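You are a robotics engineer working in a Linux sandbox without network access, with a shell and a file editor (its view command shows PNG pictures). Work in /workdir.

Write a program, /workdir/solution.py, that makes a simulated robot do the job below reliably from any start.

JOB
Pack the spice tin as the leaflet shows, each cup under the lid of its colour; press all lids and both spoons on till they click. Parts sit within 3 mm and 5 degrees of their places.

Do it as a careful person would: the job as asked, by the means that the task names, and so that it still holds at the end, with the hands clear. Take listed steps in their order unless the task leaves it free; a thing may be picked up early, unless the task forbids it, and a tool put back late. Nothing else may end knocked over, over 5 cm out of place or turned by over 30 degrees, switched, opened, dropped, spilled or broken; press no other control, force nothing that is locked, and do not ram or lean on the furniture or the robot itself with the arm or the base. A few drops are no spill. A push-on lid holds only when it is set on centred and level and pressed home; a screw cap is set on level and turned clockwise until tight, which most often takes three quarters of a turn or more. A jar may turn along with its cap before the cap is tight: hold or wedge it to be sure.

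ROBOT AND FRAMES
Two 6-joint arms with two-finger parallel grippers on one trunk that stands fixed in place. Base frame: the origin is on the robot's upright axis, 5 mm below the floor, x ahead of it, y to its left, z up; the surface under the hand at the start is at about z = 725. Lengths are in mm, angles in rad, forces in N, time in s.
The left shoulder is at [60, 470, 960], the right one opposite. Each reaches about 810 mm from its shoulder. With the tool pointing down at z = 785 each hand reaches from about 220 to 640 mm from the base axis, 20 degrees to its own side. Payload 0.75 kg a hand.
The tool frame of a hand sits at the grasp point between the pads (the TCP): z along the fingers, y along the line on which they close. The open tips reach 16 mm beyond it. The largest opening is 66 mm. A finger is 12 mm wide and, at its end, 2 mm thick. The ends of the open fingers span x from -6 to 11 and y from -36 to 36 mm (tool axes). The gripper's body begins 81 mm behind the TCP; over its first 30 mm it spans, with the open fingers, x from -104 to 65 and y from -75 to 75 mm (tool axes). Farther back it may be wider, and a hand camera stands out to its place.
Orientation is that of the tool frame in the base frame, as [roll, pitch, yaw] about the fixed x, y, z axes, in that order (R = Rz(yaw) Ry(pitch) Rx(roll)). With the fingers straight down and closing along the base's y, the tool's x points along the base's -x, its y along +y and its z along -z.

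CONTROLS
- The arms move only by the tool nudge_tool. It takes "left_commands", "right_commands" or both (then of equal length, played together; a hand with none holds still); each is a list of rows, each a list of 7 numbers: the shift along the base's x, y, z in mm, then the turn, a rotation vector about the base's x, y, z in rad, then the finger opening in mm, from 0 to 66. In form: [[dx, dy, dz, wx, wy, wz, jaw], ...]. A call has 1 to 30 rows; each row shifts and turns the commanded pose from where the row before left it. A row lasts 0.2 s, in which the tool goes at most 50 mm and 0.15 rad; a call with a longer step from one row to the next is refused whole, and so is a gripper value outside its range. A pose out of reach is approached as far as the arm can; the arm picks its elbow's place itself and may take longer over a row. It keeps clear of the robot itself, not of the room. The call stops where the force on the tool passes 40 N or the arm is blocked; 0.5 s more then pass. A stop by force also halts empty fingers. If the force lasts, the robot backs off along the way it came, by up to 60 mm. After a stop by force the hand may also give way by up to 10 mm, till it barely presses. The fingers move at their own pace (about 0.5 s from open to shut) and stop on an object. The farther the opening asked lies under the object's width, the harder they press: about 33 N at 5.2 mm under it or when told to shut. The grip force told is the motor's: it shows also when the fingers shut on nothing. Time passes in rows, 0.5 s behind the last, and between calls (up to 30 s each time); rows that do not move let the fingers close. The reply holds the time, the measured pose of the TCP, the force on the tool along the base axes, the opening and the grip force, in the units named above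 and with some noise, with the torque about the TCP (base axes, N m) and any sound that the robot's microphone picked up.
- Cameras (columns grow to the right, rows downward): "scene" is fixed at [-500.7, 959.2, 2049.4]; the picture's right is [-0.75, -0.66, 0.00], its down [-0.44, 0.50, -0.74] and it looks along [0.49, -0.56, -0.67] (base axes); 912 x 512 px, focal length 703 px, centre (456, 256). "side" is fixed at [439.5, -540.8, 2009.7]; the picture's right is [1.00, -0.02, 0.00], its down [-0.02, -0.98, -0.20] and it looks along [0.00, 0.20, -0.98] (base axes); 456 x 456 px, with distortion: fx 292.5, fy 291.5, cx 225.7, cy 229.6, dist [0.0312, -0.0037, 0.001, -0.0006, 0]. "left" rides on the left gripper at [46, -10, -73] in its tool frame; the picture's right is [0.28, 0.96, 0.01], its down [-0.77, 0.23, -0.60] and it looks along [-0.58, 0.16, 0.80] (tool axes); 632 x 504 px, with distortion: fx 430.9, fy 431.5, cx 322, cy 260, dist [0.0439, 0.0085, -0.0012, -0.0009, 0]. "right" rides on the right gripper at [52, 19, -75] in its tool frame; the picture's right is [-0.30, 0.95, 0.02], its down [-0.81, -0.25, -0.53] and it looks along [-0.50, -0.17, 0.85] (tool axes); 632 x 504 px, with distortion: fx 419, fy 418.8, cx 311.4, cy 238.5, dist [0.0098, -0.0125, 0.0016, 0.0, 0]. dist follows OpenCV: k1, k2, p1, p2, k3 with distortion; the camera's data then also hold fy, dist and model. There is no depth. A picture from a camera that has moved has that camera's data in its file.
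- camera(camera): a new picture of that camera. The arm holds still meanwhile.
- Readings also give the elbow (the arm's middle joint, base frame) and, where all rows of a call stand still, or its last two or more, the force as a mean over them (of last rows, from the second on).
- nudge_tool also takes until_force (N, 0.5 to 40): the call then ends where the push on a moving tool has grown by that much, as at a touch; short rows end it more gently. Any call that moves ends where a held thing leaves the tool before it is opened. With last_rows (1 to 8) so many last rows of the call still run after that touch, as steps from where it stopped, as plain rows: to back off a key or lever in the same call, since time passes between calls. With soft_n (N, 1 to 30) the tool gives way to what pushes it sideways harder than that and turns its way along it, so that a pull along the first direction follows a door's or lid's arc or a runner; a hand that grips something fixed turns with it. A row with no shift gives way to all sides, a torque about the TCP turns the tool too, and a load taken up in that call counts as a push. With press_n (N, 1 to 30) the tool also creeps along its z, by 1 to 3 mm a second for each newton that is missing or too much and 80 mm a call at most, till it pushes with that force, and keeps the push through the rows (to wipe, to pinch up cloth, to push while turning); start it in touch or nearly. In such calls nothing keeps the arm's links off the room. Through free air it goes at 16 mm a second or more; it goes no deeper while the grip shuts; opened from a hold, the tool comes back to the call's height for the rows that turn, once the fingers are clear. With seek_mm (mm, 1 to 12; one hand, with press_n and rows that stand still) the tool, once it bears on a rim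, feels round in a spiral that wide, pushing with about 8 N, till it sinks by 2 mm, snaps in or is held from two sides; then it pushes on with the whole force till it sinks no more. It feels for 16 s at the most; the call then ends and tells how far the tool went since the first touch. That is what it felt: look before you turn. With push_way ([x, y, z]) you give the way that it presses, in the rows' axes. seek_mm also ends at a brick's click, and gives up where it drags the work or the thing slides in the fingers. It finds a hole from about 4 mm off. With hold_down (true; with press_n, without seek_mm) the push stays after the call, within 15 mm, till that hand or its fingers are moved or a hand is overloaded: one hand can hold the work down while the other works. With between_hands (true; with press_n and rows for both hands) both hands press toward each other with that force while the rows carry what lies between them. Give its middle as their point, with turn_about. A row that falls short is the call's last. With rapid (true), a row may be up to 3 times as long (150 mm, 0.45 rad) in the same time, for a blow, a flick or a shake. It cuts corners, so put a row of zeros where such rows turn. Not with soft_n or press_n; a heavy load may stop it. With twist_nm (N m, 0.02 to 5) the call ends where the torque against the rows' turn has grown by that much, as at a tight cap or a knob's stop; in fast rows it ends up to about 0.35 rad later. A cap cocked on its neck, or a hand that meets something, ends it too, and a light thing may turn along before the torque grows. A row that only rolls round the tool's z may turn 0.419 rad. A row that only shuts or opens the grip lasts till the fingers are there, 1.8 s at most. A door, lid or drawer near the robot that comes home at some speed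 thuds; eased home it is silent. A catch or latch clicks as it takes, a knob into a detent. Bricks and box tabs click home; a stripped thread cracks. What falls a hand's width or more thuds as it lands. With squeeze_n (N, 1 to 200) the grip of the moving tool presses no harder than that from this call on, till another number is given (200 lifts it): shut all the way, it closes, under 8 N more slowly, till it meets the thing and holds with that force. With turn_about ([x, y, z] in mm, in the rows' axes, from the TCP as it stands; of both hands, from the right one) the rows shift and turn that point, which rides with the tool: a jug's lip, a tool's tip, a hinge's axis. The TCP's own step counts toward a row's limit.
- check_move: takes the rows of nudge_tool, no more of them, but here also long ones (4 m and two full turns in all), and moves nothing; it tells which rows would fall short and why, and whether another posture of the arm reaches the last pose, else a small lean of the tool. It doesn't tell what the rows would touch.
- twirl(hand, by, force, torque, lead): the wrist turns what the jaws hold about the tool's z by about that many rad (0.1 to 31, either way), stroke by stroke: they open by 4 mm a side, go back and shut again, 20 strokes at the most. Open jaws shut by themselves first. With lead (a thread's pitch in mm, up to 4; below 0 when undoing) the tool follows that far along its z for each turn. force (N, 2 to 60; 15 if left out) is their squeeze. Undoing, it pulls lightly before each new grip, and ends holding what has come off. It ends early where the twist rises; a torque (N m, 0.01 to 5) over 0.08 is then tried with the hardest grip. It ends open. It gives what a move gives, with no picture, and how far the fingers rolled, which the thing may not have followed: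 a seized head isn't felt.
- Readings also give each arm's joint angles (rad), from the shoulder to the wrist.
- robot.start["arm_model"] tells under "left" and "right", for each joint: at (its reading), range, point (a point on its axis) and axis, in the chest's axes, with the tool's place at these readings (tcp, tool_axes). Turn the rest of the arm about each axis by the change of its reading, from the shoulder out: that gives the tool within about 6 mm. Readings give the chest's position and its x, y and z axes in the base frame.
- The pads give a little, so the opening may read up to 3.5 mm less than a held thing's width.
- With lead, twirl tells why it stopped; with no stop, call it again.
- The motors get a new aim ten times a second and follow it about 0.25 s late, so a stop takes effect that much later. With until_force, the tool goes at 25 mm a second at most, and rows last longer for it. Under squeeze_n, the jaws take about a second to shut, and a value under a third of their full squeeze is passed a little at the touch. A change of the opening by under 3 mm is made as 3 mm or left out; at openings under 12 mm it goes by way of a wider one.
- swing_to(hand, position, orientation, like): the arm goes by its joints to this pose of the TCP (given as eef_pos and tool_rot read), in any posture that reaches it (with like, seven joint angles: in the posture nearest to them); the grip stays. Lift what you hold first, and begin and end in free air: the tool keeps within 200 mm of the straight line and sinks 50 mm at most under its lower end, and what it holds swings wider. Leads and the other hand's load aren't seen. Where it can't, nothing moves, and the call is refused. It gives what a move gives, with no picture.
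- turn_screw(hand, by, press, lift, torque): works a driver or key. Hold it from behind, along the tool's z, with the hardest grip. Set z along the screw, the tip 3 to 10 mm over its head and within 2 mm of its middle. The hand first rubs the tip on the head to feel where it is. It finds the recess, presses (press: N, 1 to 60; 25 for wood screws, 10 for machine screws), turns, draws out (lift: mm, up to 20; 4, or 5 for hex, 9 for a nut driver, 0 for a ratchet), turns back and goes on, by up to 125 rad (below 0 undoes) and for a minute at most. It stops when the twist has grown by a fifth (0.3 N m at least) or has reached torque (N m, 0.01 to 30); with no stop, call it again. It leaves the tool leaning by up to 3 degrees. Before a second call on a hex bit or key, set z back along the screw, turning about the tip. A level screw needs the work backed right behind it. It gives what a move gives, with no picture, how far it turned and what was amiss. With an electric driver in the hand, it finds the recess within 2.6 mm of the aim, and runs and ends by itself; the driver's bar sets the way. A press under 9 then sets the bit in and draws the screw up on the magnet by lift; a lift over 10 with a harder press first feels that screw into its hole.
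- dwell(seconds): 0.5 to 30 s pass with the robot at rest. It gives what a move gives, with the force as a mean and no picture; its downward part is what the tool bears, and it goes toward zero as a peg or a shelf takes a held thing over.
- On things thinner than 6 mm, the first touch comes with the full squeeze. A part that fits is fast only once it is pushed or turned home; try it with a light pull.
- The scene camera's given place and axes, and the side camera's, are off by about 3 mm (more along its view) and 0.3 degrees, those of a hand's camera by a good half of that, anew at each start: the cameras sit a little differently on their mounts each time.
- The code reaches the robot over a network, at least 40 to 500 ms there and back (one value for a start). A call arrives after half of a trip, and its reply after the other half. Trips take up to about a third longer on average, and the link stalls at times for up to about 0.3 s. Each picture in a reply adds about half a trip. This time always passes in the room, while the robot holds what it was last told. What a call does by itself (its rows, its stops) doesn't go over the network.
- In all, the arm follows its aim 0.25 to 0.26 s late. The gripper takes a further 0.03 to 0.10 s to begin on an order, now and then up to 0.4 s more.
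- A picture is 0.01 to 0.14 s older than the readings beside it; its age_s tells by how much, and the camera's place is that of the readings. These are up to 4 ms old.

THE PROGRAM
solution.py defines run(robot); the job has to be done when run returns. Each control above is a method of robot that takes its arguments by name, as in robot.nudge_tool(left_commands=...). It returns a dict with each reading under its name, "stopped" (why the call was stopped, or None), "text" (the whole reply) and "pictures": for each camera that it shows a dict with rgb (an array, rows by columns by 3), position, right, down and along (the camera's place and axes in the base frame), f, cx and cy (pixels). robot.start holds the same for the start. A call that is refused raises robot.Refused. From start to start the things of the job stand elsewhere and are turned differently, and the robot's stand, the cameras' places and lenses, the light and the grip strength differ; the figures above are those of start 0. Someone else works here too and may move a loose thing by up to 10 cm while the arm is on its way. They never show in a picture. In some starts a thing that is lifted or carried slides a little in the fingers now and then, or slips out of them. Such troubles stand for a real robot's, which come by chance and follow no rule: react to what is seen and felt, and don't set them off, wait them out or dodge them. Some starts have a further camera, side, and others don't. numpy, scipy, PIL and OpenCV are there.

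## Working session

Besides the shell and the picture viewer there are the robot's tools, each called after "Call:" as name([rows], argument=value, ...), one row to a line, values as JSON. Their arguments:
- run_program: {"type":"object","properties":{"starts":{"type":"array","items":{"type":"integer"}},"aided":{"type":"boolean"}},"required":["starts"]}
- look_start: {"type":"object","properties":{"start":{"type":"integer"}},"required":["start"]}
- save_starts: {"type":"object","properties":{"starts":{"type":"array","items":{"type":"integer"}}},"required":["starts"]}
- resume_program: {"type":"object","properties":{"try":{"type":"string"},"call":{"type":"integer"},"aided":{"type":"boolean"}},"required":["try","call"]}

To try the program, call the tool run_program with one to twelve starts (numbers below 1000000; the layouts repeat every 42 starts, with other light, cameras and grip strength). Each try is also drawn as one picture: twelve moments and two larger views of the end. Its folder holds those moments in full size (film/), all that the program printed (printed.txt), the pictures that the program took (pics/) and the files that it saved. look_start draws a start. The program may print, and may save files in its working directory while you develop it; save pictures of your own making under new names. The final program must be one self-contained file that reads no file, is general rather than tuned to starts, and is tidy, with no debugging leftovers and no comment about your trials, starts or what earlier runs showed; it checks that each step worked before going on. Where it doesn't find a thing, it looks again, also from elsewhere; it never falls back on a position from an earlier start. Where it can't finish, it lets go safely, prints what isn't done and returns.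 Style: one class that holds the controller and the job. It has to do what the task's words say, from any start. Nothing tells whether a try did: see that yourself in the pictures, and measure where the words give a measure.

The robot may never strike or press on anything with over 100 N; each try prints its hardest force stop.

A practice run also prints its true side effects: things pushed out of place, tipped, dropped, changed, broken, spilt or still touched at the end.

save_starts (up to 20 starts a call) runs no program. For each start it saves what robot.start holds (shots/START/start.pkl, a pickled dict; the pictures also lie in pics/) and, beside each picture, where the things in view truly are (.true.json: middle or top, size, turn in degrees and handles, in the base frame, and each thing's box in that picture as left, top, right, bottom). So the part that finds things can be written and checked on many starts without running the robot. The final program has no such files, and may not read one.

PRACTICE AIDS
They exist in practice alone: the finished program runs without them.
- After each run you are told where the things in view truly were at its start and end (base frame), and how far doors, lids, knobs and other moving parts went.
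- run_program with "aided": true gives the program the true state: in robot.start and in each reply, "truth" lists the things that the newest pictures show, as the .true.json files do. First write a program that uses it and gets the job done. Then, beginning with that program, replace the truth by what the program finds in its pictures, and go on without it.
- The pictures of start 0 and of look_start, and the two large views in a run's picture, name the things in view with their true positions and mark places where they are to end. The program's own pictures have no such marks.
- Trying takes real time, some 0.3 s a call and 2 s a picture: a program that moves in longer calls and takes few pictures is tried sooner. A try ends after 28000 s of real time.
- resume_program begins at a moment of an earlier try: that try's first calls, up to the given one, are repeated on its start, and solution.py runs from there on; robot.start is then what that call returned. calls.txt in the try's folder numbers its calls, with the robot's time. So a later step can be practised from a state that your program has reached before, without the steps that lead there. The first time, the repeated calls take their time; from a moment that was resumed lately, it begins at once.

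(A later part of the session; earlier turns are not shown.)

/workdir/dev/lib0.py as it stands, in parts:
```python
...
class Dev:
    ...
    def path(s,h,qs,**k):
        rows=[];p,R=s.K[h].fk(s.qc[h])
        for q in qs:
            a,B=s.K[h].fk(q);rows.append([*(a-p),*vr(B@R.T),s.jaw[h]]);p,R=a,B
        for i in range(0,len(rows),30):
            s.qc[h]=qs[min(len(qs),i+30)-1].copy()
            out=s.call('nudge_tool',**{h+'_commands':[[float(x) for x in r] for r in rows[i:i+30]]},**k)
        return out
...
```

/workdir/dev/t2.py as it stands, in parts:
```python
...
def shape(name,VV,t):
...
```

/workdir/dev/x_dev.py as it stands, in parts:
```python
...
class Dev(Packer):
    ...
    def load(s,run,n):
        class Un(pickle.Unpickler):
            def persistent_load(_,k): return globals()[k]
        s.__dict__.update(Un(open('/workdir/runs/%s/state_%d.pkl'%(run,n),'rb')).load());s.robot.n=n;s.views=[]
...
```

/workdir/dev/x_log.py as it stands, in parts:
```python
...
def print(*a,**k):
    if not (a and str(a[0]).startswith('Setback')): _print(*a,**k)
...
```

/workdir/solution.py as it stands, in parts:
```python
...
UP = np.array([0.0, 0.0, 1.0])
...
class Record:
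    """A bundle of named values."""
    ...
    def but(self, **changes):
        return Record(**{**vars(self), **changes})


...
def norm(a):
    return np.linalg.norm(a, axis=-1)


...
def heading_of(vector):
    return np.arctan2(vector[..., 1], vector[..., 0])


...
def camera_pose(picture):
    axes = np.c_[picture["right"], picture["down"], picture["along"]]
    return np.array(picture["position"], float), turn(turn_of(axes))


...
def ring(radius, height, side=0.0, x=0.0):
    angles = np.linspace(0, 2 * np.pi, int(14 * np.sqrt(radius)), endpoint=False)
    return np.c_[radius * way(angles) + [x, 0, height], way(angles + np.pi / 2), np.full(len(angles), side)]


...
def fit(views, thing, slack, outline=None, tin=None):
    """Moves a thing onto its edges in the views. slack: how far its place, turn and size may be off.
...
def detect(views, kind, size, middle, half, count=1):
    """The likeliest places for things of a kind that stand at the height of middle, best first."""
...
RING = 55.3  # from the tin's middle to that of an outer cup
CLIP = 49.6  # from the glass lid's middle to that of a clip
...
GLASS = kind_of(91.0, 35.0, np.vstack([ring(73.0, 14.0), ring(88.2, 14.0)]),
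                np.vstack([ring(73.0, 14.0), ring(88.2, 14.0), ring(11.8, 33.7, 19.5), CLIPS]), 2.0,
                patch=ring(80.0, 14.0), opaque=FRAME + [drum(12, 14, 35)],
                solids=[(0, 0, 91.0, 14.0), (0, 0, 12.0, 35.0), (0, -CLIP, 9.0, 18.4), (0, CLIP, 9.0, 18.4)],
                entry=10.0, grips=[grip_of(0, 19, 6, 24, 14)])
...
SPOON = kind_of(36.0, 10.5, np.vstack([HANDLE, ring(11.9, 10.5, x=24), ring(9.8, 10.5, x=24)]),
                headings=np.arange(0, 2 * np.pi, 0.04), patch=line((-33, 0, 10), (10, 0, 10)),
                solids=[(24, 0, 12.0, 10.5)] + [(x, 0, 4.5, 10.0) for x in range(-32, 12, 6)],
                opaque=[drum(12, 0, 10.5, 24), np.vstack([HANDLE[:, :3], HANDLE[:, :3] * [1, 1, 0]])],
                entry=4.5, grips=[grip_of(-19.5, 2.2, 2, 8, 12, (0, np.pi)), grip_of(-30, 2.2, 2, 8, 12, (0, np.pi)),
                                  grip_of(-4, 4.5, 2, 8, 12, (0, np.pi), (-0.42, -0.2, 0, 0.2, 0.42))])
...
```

```bash
cd /workdir && cat > dev/a_spoon.py <<'E'
import sys,glob,json,cv2,numpy as np
sys.path.insert(0,'/workdir')
from solution import *
T={212:(434,-210,780,51.7),213:(337,-78,777,53.6),214:(354,1,784,53.8),215:(359,-16,772,51.3),216:(376,-85,796,58.3),217:(508,-162,786,58.5),
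218:(457,-48,781,52.8),219:(449,-14,790,53.9),220:(448,107,775,52.0),221:(323,-40,793,57.8),222:(429,-32,792,58.5),223:(368,-165,783,55.4)}
RINGS=np.vstack([ring(73.0,14.0),ring(88.2,14.0),ring(11.8,33.7,19.5)])
for s,(x,y,z,r) in T.items():
    size=r/RING; out=[]
    for f in sorted(glob.glob(f'runs/064_start{s}/pics/*.png'),key=lambda f:int(f.split('/')[-1].split('_')[0]))[-2:]:
        j=json.load(open(f[:-3]+'json'));K=np.array([[j['f'],0,j['cx']],[0,j.get('fy',j['f']),j['cy']],[0,0,1.]])
        rgb=cv2.undistort(cv2.imread(f)[...,::-1].copy(),K,np.array(j.get('dist',np.zeros(5)),float)).astype(np.float32)
        C,R=camera_pose(j);v=Record(rgb=rgb,clear=np.ones(rgb.shape[:2],np.uint8),K=K,C=C,R=R)
        best=None
        for dz in (-15,-5,5,15):
            for g in detect([v],GLASS,size,np.array([x,y,z-17.5*size+dz]),45):
                for k in (1,.6,.4,.3): g.sup=fit([v],g,k*np.array([3,3,6,.06,.06,0,0]),RINGS)[0]
                if best is None or g.sup>best.sup: best=g
        g=best;v=v.but(C=(C-g.at)@g.axes,R=g.axes.T@R)
        sp=detect([v],SPOON,size,UP*14*size,70,2)
        for p in sp: p.sup=fit([v],p,[1,1,0,0,0,.04,0])[0]
        h=heading_of(sp[0].at-sp[1].at)+np.pi/2
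        a=[(np.degrees(heading_of(p.axes[:,0])-h)+90)%180-90 for p in sp]
        out.append('ang %5.1f %5.1f  radial %4.1f %4.1f  mid %.1f (fit %.2f %.2f %.2f)'%(*a,*[norm(p.at[:2])-CLIP*size for p in sp],norm((sp[0].at+sp[1].at)[:2]/2),g.sup,sp[0].sup,sp[1].sup))
    print(s,' | '.join(out))
E
python dev/a_spoon.py; cmp solution.py runs/064_start212/solution.py && echo "solution unchanged"
```

```text
212 ang  -0.3  -0.3  radial -0.1  0.1  mid 0.4 (fit 0.91 0.85 0.88) | ang  -0.3  -0.5  radial  0.2 -0.0  mid 0.2 (fit 0.90 0.83 0.75)
213 ang   0.9   1.5  radial -0.1  0.1  mid 0.2 (fit 0.86 0.80 0.79) | ang   0.8   1.6  radial -0.1 -0.1  mid 0.3 (fit 0.91 0.84 0.79)
214 ang  -0.1   0.7  radial  0.1 -0.1  mid 0.1 (fit 0.91 0.78 0.76) | ang   0.6   0.0  radial  0.1 -0.1  mid 0.1 (fit 0.94 0.84 0.88)
215 ang   1.9  -1.2  radial -0.9  0.1  mid 0.6 (fit 0.91 0.83 0.85) | ang  -1.5  -0.2  radial  0.1 -0.2  mid 0.3 (fit 0.88 0.91 0.67)
216 ang   2.5  -0.9  radial  0.2 -0.2  mid 0.4 (fit 0.85 0.83 0.81) | ang   2.5  -0.9  radial  0.0  0.1  mid 0.5 (fit 0.88 0.87 0.69)
217 ang  -0.8   0.5  radial  0.1  0.1  mid 0.2 (fit 0.89 0.84 0.82) | ang   0.2  -0.7  radial -0.3  0.2  mid 0.3 (fit 0.90 0.85 0.81)
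218 ang   0.5   0.4  radial -0.1  0.1  mid 0.1 (fit 0.84 0.83 0.81) | ang   0.6   0.6  radial -0.1  0.1  mid 0.2 (fit 0.85 0.83 0.80)
219 ang   0.5   2.5  radial  0.1 -1.2  mid 0.7 (fit 0.88 0.88 0.69) | ang   0.5  -0.1  radial  0.2 -0.1  mid 0.2 (fit 0.88 0.84 0.77)
220 ang  -2.0   0.6  radial -0.2  0.2  mid 0.3 (fit 0.89 0.89 0.91) | ang   0.6  -2.2  radial  0.1 -0.2  mid 0.2 (fit 0.95 0.87 0.91)
221 ang   0.2  -0.1  radial -0.3  0.2  mid 0.3 (fit 0.87 0.83 0.78) | ang   0.7  -0.2  radial  0.1  0.2  mid 0.3 (fit 0.90 0.89 0.81)
222 ang  -0.6   0.6  radial  0.3 -0.3  mid 0.3 (fit 0.79 0.80 0.92) | ang  -0.3   0.6  radial  0.2 -0.3  mid 0.3 (fit 0.83 0.86 0.89)
223 ang   0.0   0.7  radial -0.3  0.1  mid 0.4 (fit 0.90 0.84 0.83) | ang   0.5  -0.1  radial  0.1 -0.0  mid 0.5 (fit 0.93 0.80 0.76)
solution unchanged
```

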